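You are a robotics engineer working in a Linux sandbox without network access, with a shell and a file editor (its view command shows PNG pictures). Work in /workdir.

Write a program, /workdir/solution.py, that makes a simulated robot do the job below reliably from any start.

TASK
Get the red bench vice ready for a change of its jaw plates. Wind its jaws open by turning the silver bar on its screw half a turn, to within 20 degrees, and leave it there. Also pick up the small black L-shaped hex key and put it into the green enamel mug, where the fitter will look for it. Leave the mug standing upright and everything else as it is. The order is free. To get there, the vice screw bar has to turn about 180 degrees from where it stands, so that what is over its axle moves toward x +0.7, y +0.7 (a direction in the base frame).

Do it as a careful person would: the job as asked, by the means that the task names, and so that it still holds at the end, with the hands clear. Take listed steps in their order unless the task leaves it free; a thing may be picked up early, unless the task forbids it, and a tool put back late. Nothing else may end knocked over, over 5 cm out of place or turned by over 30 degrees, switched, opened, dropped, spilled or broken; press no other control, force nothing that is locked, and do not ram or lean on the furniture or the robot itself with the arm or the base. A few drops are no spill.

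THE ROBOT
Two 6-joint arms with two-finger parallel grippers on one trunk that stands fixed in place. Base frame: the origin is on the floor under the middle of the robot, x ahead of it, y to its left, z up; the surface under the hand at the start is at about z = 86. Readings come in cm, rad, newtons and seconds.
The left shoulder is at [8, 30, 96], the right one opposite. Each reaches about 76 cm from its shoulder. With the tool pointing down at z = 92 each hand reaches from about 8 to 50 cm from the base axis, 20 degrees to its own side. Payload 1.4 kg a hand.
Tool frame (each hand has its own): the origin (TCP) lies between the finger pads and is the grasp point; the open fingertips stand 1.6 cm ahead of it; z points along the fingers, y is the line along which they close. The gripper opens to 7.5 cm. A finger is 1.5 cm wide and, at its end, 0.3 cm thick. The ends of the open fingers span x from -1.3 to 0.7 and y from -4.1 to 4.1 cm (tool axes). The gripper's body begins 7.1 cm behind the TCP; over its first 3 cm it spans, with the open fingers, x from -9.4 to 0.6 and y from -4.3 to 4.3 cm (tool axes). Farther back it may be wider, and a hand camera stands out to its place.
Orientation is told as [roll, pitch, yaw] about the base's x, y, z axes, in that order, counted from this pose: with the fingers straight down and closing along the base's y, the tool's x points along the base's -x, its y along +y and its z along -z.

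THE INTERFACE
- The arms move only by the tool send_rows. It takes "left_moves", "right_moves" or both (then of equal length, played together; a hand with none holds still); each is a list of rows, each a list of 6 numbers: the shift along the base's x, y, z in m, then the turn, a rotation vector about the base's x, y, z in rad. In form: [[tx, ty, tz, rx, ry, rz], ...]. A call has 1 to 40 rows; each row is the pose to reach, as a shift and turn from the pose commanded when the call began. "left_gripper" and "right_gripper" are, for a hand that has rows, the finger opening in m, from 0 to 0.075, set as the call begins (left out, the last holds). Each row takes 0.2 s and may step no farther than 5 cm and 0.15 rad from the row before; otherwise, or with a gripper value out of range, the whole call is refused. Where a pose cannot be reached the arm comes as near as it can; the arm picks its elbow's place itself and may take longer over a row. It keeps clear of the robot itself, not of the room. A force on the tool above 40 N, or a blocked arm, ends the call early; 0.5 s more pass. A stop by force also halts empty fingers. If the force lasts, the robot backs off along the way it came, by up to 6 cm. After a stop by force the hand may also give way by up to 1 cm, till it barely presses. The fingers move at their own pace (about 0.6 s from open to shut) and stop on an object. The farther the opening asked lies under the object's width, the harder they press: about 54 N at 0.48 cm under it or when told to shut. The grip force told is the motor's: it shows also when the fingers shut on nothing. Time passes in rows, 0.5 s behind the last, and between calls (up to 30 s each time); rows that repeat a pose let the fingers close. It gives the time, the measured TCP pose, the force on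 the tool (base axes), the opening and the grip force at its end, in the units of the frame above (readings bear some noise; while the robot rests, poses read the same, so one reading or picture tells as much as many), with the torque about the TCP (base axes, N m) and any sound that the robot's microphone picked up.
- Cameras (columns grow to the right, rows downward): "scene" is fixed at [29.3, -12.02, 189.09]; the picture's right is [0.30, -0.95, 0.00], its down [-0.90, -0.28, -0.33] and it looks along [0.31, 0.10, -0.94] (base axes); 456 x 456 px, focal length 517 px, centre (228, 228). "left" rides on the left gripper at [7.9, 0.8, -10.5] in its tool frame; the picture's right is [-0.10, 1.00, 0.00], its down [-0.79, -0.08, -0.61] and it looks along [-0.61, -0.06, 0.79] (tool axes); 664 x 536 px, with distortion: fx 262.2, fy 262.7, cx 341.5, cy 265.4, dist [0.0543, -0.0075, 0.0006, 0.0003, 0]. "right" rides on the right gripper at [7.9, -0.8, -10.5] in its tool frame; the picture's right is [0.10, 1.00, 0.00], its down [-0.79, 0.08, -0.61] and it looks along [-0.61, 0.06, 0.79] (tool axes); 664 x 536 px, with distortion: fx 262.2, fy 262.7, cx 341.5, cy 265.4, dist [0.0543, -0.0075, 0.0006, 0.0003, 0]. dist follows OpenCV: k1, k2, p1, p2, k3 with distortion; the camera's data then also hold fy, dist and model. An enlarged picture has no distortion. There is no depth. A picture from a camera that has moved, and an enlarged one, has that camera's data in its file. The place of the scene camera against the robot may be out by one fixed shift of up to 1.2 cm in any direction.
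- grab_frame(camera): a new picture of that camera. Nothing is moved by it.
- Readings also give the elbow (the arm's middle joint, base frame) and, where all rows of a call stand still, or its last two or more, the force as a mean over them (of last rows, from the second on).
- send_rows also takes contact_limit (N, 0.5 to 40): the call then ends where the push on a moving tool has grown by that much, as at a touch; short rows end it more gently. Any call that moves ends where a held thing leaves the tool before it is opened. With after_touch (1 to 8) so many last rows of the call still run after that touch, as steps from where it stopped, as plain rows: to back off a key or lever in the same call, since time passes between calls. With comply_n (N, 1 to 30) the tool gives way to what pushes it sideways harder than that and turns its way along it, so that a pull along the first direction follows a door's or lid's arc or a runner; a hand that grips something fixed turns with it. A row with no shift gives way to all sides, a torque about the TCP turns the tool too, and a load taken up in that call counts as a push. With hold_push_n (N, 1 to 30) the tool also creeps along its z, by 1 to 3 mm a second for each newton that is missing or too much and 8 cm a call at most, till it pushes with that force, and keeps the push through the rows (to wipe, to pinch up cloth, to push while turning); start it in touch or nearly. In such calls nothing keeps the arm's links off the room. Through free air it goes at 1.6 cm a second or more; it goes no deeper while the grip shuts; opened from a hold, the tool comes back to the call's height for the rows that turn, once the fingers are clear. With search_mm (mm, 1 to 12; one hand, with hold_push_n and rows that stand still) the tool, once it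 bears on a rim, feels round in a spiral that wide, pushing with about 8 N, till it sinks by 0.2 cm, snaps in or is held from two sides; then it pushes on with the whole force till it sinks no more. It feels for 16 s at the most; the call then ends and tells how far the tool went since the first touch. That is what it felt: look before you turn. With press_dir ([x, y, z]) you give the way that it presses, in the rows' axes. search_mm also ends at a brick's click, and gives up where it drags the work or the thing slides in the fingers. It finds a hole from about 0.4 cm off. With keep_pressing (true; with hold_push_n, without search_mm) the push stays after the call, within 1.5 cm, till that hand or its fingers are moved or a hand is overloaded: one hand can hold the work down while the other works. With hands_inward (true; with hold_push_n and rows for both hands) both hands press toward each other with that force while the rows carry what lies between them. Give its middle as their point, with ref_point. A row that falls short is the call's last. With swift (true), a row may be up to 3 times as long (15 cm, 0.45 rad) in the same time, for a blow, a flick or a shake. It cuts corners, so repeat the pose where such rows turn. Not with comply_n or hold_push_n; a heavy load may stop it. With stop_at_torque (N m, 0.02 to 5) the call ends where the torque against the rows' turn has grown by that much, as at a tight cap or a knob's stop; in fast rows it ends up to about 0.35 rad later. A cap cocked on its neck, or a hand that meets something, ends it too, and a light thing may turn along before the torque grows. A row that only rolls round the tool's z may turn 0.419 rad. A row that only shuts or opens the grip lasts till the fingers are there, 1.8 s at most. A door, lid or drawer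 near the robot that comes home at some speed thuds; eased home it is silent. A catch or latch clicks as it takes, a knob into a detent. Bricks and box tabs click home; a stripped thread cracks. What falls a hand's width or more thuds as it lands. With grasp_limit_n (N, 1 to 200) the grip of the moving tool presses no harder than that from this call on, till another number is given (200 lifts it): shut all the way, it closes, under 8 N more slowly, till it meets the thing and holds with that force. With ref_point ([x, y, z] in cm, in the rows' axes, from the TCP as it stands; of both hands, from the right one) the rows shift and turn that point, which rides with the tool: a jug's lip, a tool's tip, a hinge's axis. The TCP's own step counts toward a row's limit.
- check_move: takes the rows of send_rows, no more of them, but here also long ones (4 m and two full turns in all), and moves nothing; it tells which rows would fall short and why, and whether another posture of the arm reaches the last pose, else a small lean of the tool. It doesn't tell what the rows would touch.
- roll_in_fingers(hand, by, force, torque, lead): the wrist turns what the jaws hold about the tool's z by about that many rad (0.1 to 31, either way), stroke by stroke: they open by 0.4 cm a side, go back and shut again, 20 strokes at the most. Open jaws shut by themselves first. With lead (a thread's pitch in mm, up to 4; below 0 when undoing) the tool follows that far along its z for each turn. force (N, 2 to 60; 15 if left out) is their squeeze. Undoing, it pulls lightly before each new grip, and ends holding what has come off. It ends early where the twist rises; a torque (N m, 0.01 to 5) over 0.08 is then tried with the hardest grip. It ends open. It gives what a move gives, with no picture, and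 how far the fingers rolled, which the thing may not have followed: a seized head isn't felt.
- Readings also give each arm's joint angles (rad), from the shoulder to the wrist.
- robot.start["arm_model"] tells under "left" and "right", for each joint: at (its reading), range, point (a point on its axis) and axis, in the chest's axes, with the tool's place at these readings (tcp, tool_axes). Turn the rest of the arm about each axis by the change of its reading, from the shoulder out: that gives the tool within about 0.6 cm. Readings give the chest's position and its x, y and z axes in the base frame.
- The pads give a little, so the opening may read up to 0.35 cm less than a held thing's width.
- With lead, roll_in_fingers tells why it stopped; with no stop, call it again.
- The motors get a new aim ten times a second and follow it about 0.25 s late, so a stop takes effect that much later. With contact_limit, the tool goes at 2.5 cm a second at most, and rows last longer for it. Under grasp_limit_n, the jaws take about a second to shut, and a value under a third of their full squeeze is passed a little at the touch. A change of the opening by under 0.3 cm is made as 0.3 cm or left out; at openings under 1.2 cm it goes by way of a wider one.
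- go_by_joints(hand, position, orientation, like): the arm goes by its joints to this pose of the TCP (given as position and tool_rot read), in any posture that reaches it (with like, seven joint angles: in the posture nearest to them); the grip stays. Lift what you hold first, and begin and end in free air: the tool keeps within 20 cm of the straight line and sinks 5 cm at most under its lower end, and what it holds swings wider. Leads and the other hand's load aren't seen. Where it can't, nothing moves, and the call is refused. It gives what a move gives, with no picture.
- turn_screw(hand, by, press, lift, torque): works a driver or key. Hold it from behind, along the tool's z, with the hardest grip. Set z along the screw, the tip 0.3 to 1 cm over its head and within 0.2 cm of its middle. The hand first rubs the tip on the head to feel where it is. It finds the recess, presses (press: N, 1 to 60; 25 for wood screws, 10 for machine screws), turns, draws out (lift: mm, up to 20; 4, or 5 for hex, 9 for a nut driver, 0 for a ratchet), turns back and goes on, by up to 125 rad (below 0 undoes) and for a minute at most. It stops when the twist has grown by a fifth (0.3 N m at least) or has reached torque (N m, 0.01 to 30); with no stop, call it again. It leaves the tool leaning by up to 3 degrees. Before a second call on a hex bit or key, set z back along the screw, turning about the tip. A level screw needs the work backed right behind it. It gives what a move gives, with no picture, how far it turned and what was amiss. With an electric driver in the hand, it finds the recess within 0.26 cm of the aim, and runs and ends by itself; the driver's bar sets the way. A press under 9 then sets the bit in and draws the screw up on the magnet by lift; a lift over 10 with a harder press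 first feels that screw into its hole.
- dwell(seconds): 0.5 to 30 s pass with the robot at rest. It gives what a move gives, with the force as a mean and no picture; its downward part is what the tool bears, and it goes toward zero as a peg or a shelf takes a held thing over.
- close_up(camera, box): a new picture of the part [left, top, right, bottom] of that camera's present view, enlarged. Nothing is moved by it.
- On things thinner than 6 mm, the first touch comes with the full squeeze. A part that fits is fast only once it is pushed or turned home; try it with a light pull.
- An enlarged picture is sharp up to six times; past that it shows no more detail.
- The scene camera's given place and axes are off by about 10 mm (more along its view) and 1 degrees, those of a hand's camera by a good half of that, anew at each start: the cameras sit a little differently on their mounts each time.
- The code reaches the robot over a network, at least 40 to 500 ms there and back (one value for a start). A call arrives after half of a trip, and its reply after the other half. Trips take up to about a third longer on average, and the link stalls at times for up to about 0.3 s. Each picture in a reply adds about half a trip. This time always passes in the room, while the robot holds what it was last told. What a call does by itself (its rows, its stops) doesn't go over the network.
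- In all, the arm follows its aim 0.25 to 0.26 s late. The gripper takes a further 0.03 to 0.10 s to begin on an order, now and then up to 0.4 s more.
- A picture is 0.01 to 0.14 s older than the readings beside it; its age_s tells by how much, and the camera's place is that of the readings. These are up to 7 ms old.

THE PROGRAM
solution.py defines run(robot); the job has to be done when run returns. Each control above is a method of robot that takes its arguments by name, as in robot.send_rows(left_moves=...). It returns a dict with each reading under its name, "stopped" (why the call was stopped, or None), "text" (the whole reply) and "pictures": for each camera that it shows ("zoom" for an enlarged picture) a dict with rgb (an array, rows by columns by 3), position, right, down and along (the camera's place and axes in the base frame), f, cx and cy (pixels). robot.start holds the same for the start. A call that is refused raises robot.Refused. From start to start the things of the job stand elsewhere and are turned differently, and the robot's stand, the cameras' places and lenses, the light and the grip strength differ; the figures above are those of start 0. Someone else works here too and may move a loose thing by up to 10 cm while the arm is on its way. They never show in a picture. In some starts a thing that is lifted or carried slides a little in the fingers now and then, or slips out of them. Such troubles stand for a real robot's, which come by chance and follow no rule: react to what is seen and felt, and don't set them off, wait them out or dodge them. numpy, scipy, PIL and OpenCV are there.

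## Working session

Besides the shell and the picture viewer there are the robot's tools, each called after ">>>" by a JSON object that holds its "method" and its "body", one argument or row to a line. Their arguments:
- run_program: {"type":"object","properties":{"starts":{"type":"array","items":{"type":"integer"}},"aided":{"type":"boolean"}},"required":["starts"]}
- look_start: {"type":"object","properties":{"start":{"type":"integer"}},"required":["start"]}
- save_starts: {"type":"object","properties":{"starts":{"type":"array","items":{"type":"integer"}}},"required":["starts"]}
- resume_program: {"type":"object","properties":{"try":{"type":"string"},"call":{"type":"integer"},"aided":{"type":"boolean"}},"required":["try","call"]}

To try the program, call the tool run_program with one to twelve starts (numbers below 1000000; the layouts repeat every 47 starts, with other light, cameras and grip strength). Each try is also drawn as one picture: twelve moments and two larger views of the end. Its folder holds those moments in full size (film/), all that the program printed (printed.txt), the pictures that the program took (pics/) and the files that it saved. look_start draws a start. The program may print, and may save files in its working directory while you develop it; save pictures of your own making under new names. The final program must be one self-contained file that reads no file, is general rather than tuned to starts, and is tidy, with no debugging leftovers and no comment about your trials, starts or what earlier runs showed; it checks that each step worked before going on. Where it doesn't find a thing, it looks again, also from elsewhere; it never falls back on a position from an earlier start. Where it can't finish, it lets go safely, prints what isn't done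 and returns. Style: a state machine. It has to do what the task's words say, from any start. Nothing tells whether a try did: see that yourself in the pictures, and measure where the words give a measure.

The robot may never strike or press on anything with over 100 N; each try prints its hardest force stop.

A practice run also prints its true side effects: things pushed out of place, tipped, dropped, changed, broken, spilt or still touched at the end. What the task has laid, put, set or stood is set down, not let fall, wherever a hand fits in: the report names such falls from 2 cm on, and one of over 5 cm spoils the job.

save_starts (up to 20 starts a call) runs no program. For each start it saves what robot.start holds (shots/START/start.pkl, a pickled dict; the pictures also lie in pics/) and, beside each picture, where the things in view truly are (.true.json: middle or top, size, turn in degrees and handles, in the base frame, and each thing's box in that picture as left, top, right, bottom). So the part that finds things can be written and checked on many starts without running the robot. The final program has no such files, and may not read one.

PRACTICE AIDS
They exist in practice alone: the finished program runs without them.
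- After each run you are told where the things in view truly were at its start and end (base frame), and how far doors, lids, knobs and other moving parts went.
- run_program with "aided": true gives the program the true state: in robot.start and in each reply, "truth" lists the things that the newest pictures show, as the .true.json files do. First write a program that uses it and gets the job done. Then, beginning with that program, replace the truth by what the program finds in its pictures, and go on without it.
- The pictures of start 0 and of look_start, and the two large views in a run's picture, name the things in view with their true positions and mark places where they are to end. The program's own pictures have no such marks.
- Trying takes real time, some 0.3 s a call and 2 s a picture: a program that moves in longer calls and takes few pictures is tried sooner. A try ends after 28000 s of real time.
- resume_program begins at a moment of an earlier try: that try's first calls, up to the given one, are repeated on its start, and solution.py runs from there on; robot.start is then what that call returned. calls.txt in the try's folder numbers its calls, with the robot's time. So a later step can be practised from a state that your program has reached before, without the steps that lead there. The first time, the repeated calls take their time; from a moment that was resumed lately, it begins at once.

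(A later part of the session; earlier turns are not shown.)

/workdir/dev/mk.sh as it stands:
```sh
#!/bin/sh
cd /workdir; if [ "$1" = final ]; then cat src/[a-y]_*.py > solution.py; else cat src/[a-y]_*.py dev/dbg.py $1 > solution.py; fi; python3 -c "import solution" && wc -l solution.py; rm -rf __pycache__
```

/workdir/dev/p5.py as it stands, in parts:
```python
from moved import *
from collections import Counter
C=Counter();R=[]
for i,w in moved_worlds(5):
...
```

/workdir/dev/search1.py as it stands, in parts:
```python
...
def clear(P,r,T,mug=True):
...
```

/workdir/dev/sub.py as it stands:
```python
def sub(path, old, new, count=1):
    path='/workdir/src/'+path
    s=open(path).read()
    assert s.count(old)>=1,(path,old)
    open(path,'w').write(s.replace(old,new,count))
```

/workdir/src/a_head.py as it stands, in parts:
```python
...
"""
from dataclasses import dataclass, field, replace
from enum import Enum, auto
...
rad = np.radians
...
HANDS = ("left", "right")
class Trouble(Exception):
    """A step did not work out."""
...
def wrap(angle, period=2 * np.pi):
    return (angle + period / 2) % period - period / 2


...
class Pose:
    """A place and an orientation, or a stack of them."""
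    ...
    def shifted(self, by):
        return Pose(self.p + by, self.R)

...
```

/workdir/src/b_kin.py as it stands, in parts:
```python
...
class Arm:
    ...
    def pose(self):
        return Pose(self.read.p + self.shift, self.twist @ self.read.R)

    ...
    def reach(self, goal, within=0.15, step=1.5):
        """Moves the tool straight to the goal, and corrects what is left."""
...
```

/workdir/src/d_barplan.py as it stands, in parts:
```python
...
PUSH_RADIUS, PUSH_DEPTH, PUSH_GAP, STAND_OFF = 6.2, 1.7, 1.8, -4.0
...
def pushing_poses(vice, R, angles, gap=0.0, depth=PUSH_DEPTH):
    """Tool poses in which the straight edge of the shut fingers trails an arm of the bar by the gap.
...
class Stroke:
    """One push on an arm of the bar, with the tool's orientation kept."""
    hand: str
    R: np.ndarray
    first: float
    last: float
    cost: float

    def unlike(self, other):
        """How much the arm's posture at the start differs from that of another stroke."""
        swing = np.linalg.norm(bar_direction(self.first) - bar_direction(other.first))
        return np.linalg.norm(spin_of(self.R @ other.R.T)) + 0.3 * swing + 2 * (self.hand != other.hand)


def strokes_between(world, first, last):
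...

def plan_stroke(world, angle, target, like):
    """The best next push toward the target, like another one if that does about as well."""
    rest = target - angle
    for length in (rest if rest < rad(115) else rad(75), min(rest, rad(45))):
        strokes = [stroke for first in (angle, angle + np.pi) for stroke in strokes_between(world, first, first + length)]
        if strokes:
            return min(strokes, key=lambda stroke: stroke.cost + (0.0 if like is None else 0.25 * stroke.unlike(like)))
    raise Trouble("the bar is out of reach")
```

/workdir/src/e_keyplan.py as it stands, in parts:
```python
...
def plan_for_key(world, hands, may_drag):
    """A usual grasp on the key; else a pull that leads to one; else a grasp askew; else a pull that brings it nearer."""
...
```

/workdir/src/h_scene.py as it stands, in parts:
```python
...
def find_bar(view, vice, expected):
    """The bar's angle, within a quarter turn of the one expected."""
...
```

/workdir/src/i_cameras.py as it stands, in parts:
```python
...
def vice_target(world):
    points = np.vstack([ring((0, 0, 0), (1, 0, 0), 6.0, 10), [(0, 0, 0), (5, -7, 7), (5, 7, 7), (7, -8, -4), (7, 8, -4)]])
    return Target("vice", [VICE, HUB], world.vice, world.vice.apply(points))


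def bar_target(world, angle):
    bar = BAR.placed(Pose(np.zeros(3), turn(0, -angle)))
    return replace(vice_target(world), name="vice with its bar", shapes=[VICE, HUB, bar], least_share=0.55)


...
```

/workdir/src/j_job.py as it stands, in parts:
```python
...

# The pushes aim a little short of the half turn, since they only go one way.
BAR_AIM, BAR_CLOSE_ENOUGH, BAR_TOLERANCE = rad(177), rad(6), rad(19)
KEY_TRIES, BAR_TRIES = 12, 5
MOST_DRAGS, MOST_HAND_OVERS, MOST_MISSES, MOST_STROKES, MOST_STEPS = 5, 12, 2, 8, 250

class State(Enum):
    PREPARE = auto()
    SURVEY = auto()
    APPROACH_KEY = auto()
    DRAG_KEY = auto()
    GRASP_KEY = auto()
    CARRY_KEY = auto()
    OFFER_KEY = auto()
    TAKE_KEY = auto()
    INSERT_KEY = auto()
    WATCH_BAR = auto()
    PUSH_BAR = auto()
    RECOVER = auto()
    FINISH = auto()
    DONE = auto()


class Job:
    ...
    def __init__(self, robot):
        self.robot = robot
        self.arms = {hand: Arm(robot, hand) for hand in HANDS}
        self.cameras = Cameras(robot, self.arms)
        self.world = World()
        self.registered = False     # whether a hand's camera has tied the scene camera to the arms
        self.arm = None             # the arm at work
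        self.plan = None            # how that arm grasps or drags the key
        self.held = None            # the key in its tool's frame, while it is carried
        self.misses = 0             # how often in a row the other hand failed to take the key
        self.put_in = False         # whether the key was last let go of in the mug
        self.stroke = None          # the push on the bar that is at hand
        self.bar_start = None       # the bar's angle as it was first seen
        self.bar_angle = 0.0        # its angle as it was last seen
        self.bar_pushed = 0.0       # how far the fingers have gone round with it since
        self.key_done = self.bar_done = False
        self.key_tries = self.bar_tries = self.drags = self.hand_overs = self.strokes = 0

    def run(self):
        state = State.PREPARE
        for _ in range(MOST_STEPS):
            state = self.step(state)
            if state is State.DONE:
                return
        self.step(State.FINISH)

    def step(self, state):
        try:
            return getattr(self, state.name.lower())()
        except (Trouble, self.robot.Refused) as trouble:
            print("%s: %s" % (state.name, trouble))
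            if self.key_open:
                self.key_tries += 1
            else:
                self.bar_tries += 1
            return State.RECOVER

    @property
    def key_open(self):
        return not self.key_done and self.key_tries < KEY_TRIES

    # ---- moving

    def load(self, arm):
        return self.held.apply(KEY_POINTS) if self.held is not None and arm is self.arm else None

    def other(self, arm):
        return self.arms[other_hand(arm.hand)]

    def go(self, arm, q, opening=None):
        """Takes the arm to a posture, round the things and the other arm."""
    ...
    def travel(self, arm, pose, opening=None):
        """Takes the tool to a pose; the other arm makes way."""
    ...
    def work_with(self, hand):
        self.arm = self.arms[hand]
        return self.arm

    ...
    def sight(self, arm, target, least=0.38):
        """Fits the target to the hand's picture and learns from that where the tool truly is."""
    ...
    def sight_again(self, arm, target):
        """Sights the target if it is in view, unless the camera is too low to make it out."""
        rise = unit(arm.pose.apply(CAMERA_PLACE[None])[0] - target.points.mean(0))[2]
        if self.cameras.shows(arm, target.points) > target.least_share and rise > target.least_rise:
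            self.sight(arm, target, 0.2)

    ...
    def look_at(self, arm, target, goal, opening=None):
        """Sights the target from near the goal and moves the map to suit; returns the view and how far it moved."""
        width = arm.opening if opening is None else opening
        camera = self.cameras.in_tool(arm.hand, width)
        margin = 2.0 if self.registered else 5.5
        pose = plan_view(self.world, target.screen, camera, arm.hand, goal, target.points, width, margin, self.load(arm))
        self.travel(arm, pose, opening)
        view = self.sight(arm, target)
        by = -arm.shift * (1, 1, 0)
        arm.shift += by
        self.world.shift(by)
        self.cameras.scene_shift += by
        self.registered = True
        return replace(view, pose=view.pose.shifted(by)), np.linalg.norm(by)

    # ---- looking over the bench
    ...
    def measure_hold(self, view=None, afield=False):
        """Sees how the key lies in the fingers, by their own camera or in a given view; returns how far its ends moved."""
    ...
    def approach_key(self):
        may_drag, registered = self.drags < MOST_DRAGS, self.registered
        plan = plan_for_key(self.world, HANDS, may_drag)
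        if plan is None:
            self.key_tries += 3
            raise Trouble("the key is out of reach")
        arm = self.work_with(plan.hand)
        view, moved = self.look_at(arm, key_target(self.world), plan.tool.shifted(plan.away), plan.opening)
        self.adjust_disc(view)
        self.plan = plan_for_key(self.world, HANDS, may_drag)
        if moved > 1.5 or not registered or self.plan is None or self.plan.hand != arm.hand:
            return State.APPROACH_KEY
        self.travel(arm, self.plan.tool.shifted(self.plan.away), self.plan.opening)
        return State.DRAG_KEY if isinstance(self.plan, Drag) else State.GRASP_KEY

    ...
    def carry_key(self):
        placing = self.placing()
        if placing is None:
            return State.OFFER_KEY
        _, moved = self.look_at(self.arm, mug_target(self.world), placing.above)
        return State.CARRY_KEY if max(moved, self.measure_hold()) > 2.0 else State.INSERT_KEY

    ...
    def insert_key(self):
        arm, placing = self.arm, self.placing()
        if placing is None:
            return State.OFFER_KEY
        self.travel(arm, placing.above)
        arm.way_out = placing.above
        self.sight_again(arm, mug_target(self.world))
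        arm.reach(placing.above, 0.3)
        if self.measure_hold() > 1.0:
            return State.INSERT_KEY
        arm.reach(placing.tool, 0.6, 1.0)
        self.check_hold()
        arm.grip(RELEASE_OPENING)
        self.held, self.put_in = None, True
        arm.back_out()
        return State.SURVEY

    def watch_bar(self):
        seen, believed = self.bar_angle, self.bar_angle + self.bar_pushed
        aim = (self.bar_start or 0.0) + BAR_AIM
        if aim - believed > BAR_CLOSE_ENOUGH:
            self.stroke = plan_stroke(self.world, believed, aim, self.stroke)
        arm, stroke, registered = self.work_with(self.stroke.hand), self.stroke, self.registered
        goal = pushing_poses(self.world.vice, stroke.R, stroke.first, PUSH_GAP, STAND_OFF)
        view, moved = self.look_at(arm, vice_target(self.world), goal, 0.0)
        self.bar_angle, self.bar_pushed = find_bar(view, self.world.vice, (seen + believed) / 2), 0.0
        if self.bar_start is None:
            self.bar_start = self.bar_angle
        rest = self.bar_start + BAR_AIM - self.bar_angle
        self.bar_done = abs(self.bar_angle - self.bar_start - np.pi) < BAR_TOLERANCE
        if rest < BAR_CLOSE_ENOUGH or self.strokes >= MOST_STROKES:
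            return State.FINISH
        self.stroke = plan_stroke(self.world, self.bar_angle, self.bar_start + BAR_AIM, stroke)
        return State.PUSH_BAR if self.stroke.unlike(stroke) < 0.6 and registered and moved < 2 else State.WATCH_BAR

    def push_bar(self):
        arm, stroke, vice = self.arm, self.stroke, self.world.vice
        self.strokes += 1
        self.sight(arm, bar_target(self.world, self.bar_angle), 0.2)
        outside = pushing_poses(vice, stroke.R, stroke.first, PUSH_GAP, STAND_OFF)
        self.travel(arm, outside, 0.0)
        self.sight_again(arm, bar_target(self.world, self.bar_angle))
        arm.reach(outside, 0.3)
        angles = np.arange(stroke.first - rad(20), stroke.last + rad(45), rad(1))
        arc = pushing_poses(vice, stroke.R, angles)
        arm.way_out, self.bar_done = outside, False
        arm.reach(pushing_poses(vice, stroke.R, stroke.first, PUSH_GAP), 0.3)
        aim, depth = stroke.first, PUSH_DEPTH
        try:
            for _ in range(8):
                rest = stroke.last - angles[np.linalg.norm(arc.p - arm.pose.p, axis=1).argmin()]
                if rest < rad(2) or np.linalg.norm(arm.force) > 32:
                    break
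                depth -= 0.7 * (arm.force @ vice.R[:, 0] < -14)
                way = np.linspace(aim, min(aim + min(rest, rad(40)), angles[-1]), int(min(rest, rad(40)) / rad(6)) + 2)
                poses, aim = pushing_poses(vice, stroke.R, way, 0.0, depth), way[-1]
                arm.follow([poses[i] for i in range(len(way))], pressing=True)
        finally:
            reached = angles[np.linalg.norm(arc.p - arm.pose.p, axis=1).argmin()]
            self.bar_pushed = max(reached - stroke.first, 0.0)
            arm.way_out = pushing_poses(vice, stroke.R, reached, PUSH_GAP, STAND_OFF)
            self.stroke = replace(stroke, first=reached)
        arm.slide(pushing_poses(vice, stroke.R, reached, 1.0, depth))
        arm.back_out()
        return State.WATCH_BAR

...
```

```bash
cd /workdir/dev && python3 - <<'E'
from sub import sub
sub('j_job.py','''# The pushes aim a little short of the half turn, since they only go one way.
BAR_AIM, BAR_CLOSE_ENOUGH, BAR_TOLERANCE = rad(177), rad(6), rad(19)
''','''BAR_AIM, BAR_CLOSE_ENOUGH, BAR_TOLERANCE = rad(180), rad(7), rad(19)
# The pushes only go one way, so a stroke first stops short of the aim, and is taken up again after a look.
BAR_HELD_BACK, BAR_LAST_PUSH = rad(20), rad(40)
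''')
sub('j_job.py','''    PUSH_BAR = auto()
''','''    AIM_AT_BAR = auto()
    PUSH_BAR = auto()
''')
s=open('../src/j_job.py').read()
a=s.index('    def watch_bar');b=s.index('        arm.reach(outside, 0.3)')
s=s[:a]+'''    def watch_bar(self):
        seen, believed = self.bar_angle, self.bar_angle + self.bar_pushed
        if self.bar_rest - self.bar_pushed > BAR_LAST_PUSH:
            self.stroke = plan_stroke(self.world, believed, self.bar_rest - self.bar_pushed, self.stroke)
        arm, stroke, registered = self.work_with(self.stroke.hand), self.stroke, self.registered
        view, moved = self.look_at(arm, vice_target(self.world), stroke.outside(self.world.vice), 0.0)
        self.bar_angle, self.bar_pushed = find_bar(view, self.world.vice, (seen + believed) / 2), 0.0
        if self.bar_start is None:
            self.bar_start = self.bar_angle
        self.bar_done = abs(self.bar_rest) < BAR_TOLERANCE
        if self.bar_rest < BAR_CLOSE_ENOUGH or self.strokes >= MOST_STROKES:
            return State.FINISH
        followed = stroke.trim is not None and abs(wrap(stroke.first - self.bar_angle, np.pi)) < BAR_HELD_BACK
        if followed and self.bar_rest < BAR_LAST_PUSH:
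            self.stroke = replace(stroke, last=stroke.first + self.bar_rest)
            return State.PUSH_BAR
        self.stroke = plan_stroke(self.world, self.bar_angle, self.bar_rest, stroke)
        return State.AIM_AT_BAR if self.stroke.unlike(stroke) < 0.6 and registered and moved < 2 else State.WATCH_BAR

    def aim_at_bar(self):
        arm, stroke, vice = self.arm, self.stroke, self.world.vice
        self.sight(arm, bar_target(self.world, self.bar_angle), 0.2)
        self.travel(arm, stroke.outside(vice), 0.0)
        self.sight_again(arm, bar_target(self.world, self.bar_angle))
        last = min(stroke.last, stroke.first + max(self.bar_rest - BAR_HELD_BACK, self.bar_rest / 3))
        self.stroke = replace(stroke, last=last, trim=Pose(arm.shift - vice.p, arm.twist))
        return State.PUSH_BAR

    def push_bar(self):
        arm, stroke, vice = self.arm, self.stroke, self.world.vice
        self.strokes += 1
        arm.shift, arm.twist = vice.p + stroke.trim.p, stroke.trim.R
        outside = stroke.outside(vice)
        self.travel(arm, outside)
'''+s[b:]
open('../src/j_job.py','w').write(s)
sub('j_job.py','''            arm.way_out = pushing_poses(vice, stroke.R, reached, PUSH_GAP, STAND_OFF)
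            self.stroke = replace(stroke, first=reached)
''','''            self.stroke = replace(stroke, first=reached)
            arm.way_out = self.stroke.outside(vice)
''')
sub('d_barplan.py','''    cost: float

''','''    cost: float
    trim: Pose = None       # once it is aimed: the correction of the arm's readings, against the vice

    def outside(self, vice):
        """The tool's pose at the start, drawn back clear of the bar."""
        return pushing_poses(vice, self.R, self.first, PUSH_GAP, STAND_OFF)

''')
sub('d_barplan.py','''def plan_stroke(world, angle, target, like):
    """The best next push toward the target, like another one if that does about as well."""
    rest = target - angle
''','''def plan_stroke(world, angle, rest, like):
    """The best next push for the rest of the turn, like another one if that does about as well."""
''')
E
cd ..; dev/mk.sh; grep -E "^[A-Z!]|drag|grasp|findkey.* 2 0.[6-9]" runs/039_start129/log.txt | cut -c1-150 | head -50;  grep -E "^[A-Z!]|drag|grasp|placing" runs/039_start127/log.txt | cut -c1-150 | head -40
```

```text
2110 solution.py
PREPARE t0 call 0
SURVEY t27 call 14
APPROACH_KEY t27 call 20
   grasp left at [-0.   2.5  0. ] leg in tool [ 0.92 -0.   -0.38] y.z -0.16 open 2.2 bite 0.35 cost 5.0
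APPROACH_KEY t39 call 23
   grasp left at [-0.   2.5  0. ] leg in tool [ 0.92 -0.   -0.38] y.z -0.16 open 2.2 bite 0.35 cost 5.0
GRASP_KEY t54 call 27
!! GRASP_KEY: the key is not where it was seen before
RECOVER t56 call 29
SURVEY t58 call 30
APPROACH_KEY t64 call 36
   grasp left at [-4.5 -0.  -0. ] leg in tool [-0.99 -0.   -0.13] y.z -0.63 open 1.5 bite 0.35 cost 5.1
GRASP_KEY t91 call 40
!! GRASP_KEY: the key is not in the fingers
RECOVER t104 call 50
SURVEY t106 call 51
APPROACH_KEY t110 call 57
   drag left [74.6  15.08 87.49] [-4.81  3.59  0.  ] cost 36.6
DRAG_KEY t128 call 62
SURVEY t140 call 71
   findkey 22 2 0.70 [69.92 19.14 86.27] yaw 124
APPROACH_KEY t145 call 79
   drag left [70.46 18.62 87.64] [-3.45  1.34  0.  ] cost 6.4
DRAG_KEY t170 call 84
SURVEY t183 call 93
   findkey 28 2 0.78 [67.96 20.59 86.27] yaw 140
APPROACH_KEY t188 call 101
   grasp left at [-1.2 -0.   0. ] leg in tool [ 0.71 -0.   -0.71] y.z -0.00 open 2.2 bite 0.25 cost 3.1
GRASP_KEY t205 call 105
CARRY_KEY t226 call 123
INSERT_KEY t235 call 128
SURVEY t258 call 139
WATCH_BAR t263 call 144
WATCH_BAR t270 call 147
PUSH_BAR t274 call 150
WATCH_BAR t297 call 164
PUSH_BAR t304 call 168
WATCH_BAR t332 call 184
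FINISH t336 call 187
!! Done: the key is in the mug and the bar has turned 181 degrees.
PREPARE t0 call 0
SURVEY t26 call 14
APPROACH_KEY t26 call 20
!! APPROACH_KEY: the key is not where it was seen before
RECOVER t52 call 23
SURVEY t52 call 23
APPROACH_KEY t58 call 29
   grasp right at [-3.9  0.  -0. ] leg in tool [-0.71 -0.    0.71] y.z 0.00 open 2.2 bite 0.25 cost 2.8
APPROACH_KEY t71 call 32
   grasp left at [-5.3  0.  -0. ] leg in tool [-0.71 -0.    0.71] y.z 0.00 open 1.5 bite 0.25 cost 4.4
APPROACH_KEY t106 call 36
   grasp right at [-3.9  0.  -0. ] leg in tool [-0.71 -0.    0.71] y.z 0.00 open 2.2 bite 0.25 cost 2.9
APPROACH_KEY t146 call 40
   grasp left at [-5.3  0.  -0. ] leg in tool [-0.71 -0.    0.71] y.z 0.00 open 1.5 bite 0.25 cost 4.3
APPROACH_KEY t179 call 44
   grasp right at [-3.9  0.  -0. ] leg in tool [-0.71 -0.    0.71] y.z 0.00 open 2.2 bite 0.25 cost 2.9
APPROACH_KEY t219 call 48
   grasp right at [-3.9  0.  -0. ] leg in tool [-0.71 -0.    0.71] y.z 0.00 open 2.2 bite 0.25 cost 2.8
GRASP_KEY t267 call 53
CARRY_KEY t287 call 71
   placing lift 3.9 cost 6.4
INSERT_KEY t310 call 77
   placing None
OFFER_KEY t310 call 77
   grasp left at [-0.   2.8  0. ] leg in tool [ 0.71 -0.   -0.71] y.z -0.29 open 3.0 bite 1.60 cost 1.6
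TAKE_KEY t330 call 81
CARRY_KEY t363 call 100
   placing lift 0.4 cost 0.8
INSERT_KEY t370 call 105
   placing lift 0.4 cost 0.5
SURVEY t387 call 116
WATCH_BAR t391 call 120
PUSH_BAR t401 call 124
WATCH_BAR t426 call 139
PUSH_BAR t431 call 143
WATCH_BAR t454 call 157
FINISH t457 call 160
!! Done: the key is in the mug and the bar has turned 175 degrees.
```

```bash
cd /workdir/dev && python3 - <<'E'
from sub import sub
sub('a_head.py','from dataclasses','from collections import Counter\nfrom dataclasses')
sub('j_job.py','MOST_STROKES, MOST_STEPS = 5, 12, 2, 8, 250','MOST_STROKES, MOST_VISITS = 6, 12, 2, 9, 16')
sub('j_job.py','''        self.key_done = self.bar_done = False
''','''        self.visits = Counter()     # how often each state was entered since the last trouble
        self.repeats = 0            # how often in a row the present state has led back to itself
        self.key_done = self.bar_done = False
''')
sub('j_job.py','''        for _ in range(MOST_STEPS):
            state = self.step(state)
            if state is State.DONE:
                return
        self.step(State.FINISH)

    def step(self, state):
        try:
''','''        while state is not State.DONE:
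            state, last = self.step(state), state
            self.repeats = self.repeats + 1 if state is last else 0

    def step(self, state):
        self.visits[state] += 1
        try:
            if self.visits[state] > MOST_VISITS:
                raise Trouble("the work goes round in circles")
''')
sub('j_job.py','''            if self.key_open:
                self.key_tries += 1
''','''            self.visits.clear()
            if self.key_open:
                self.key_tries += 1
''')
sub('j_job.py','''    # ---- moving
''','''    def unsettled(self, moved, limit):
        """Whether a look has moved things so far that another is due; the limit widens from look to look."""
        return moved > limit + 0.4 * self.repeats

    # ---- moving
''')
sub('j_job.py','''        self.plan = plan_for_key(self.world, HANDS, may_drag)
        if moved > 1.5 or not registered or self.plan is None or self.plan.hand != arm.hand:
''','''        self.plan = plan_for_key(self.world, HANDS if self.repeats < 2 else [arm.hand], may_drag)
        if self.unsettled(moved, 1.3) or self.plan is None or self.plan.hand != arm.hand:
''')
sub('j_job.py','''        may_drag, registered = self.drags < MOST_DRAGS, self.registered
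''','''        may_drag = self.drags < MOST_DRAGS
''')
sub('j_job.py','''        self.registered = True
        return replace(view, pose=view.pose.shifted(by)), np.linalg.norm(by)
''','''        moved, self.registered = np.linalg.norm(by) if self.registered else np.inf, True
        return replace(view, pose=view.pose.shifted(by)), moved
''')
sub('j_job.py','''        """Sights the target from near the goal and moves the map to suit; returns the view and how far it moved."""
''','''        """Sights the target from near the goal and moves the map to suit; returns the view and how far it moved.

        The very first look is taken from farther off, so it counts as a long move.
        """
''')
sub('j_job.py','''if max(moved, self.measure_hold()) > 2.0 else''','''if self.unsettled(max(moved, self.measure_hold()), 2.0) else''')
sub('j_job.py','''        if self.measure_hold() > 1.0:
            return State.INSERT_KEY''','''        if self.unsettled(self.measure_hold(), 1.0):
            return State.INSERT_KEY''')
sub('j_job.py','''        arm, stroke, registered = self.work_with(self.stroke.hand), self.stroke, self.registered
''','''        arm, stroke = self.work_with(self.stroke.hand), self.stroke
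''')
sub('j_job.py','''        return State.AIM_AT_BAR if self.stroke.unlike(stroke) < 0.6 and registered and moved < 2 else State.WATCH_BAR''','''        return State.WATCH_BAR if self.unsettled(max(moved, 3.3 * self.stroke.unlike(stroke)), 2.0) else State.AIM_AT_BAR''')
E
cd ..; dev/mk.sh
```

```text
2122 solution.py
```

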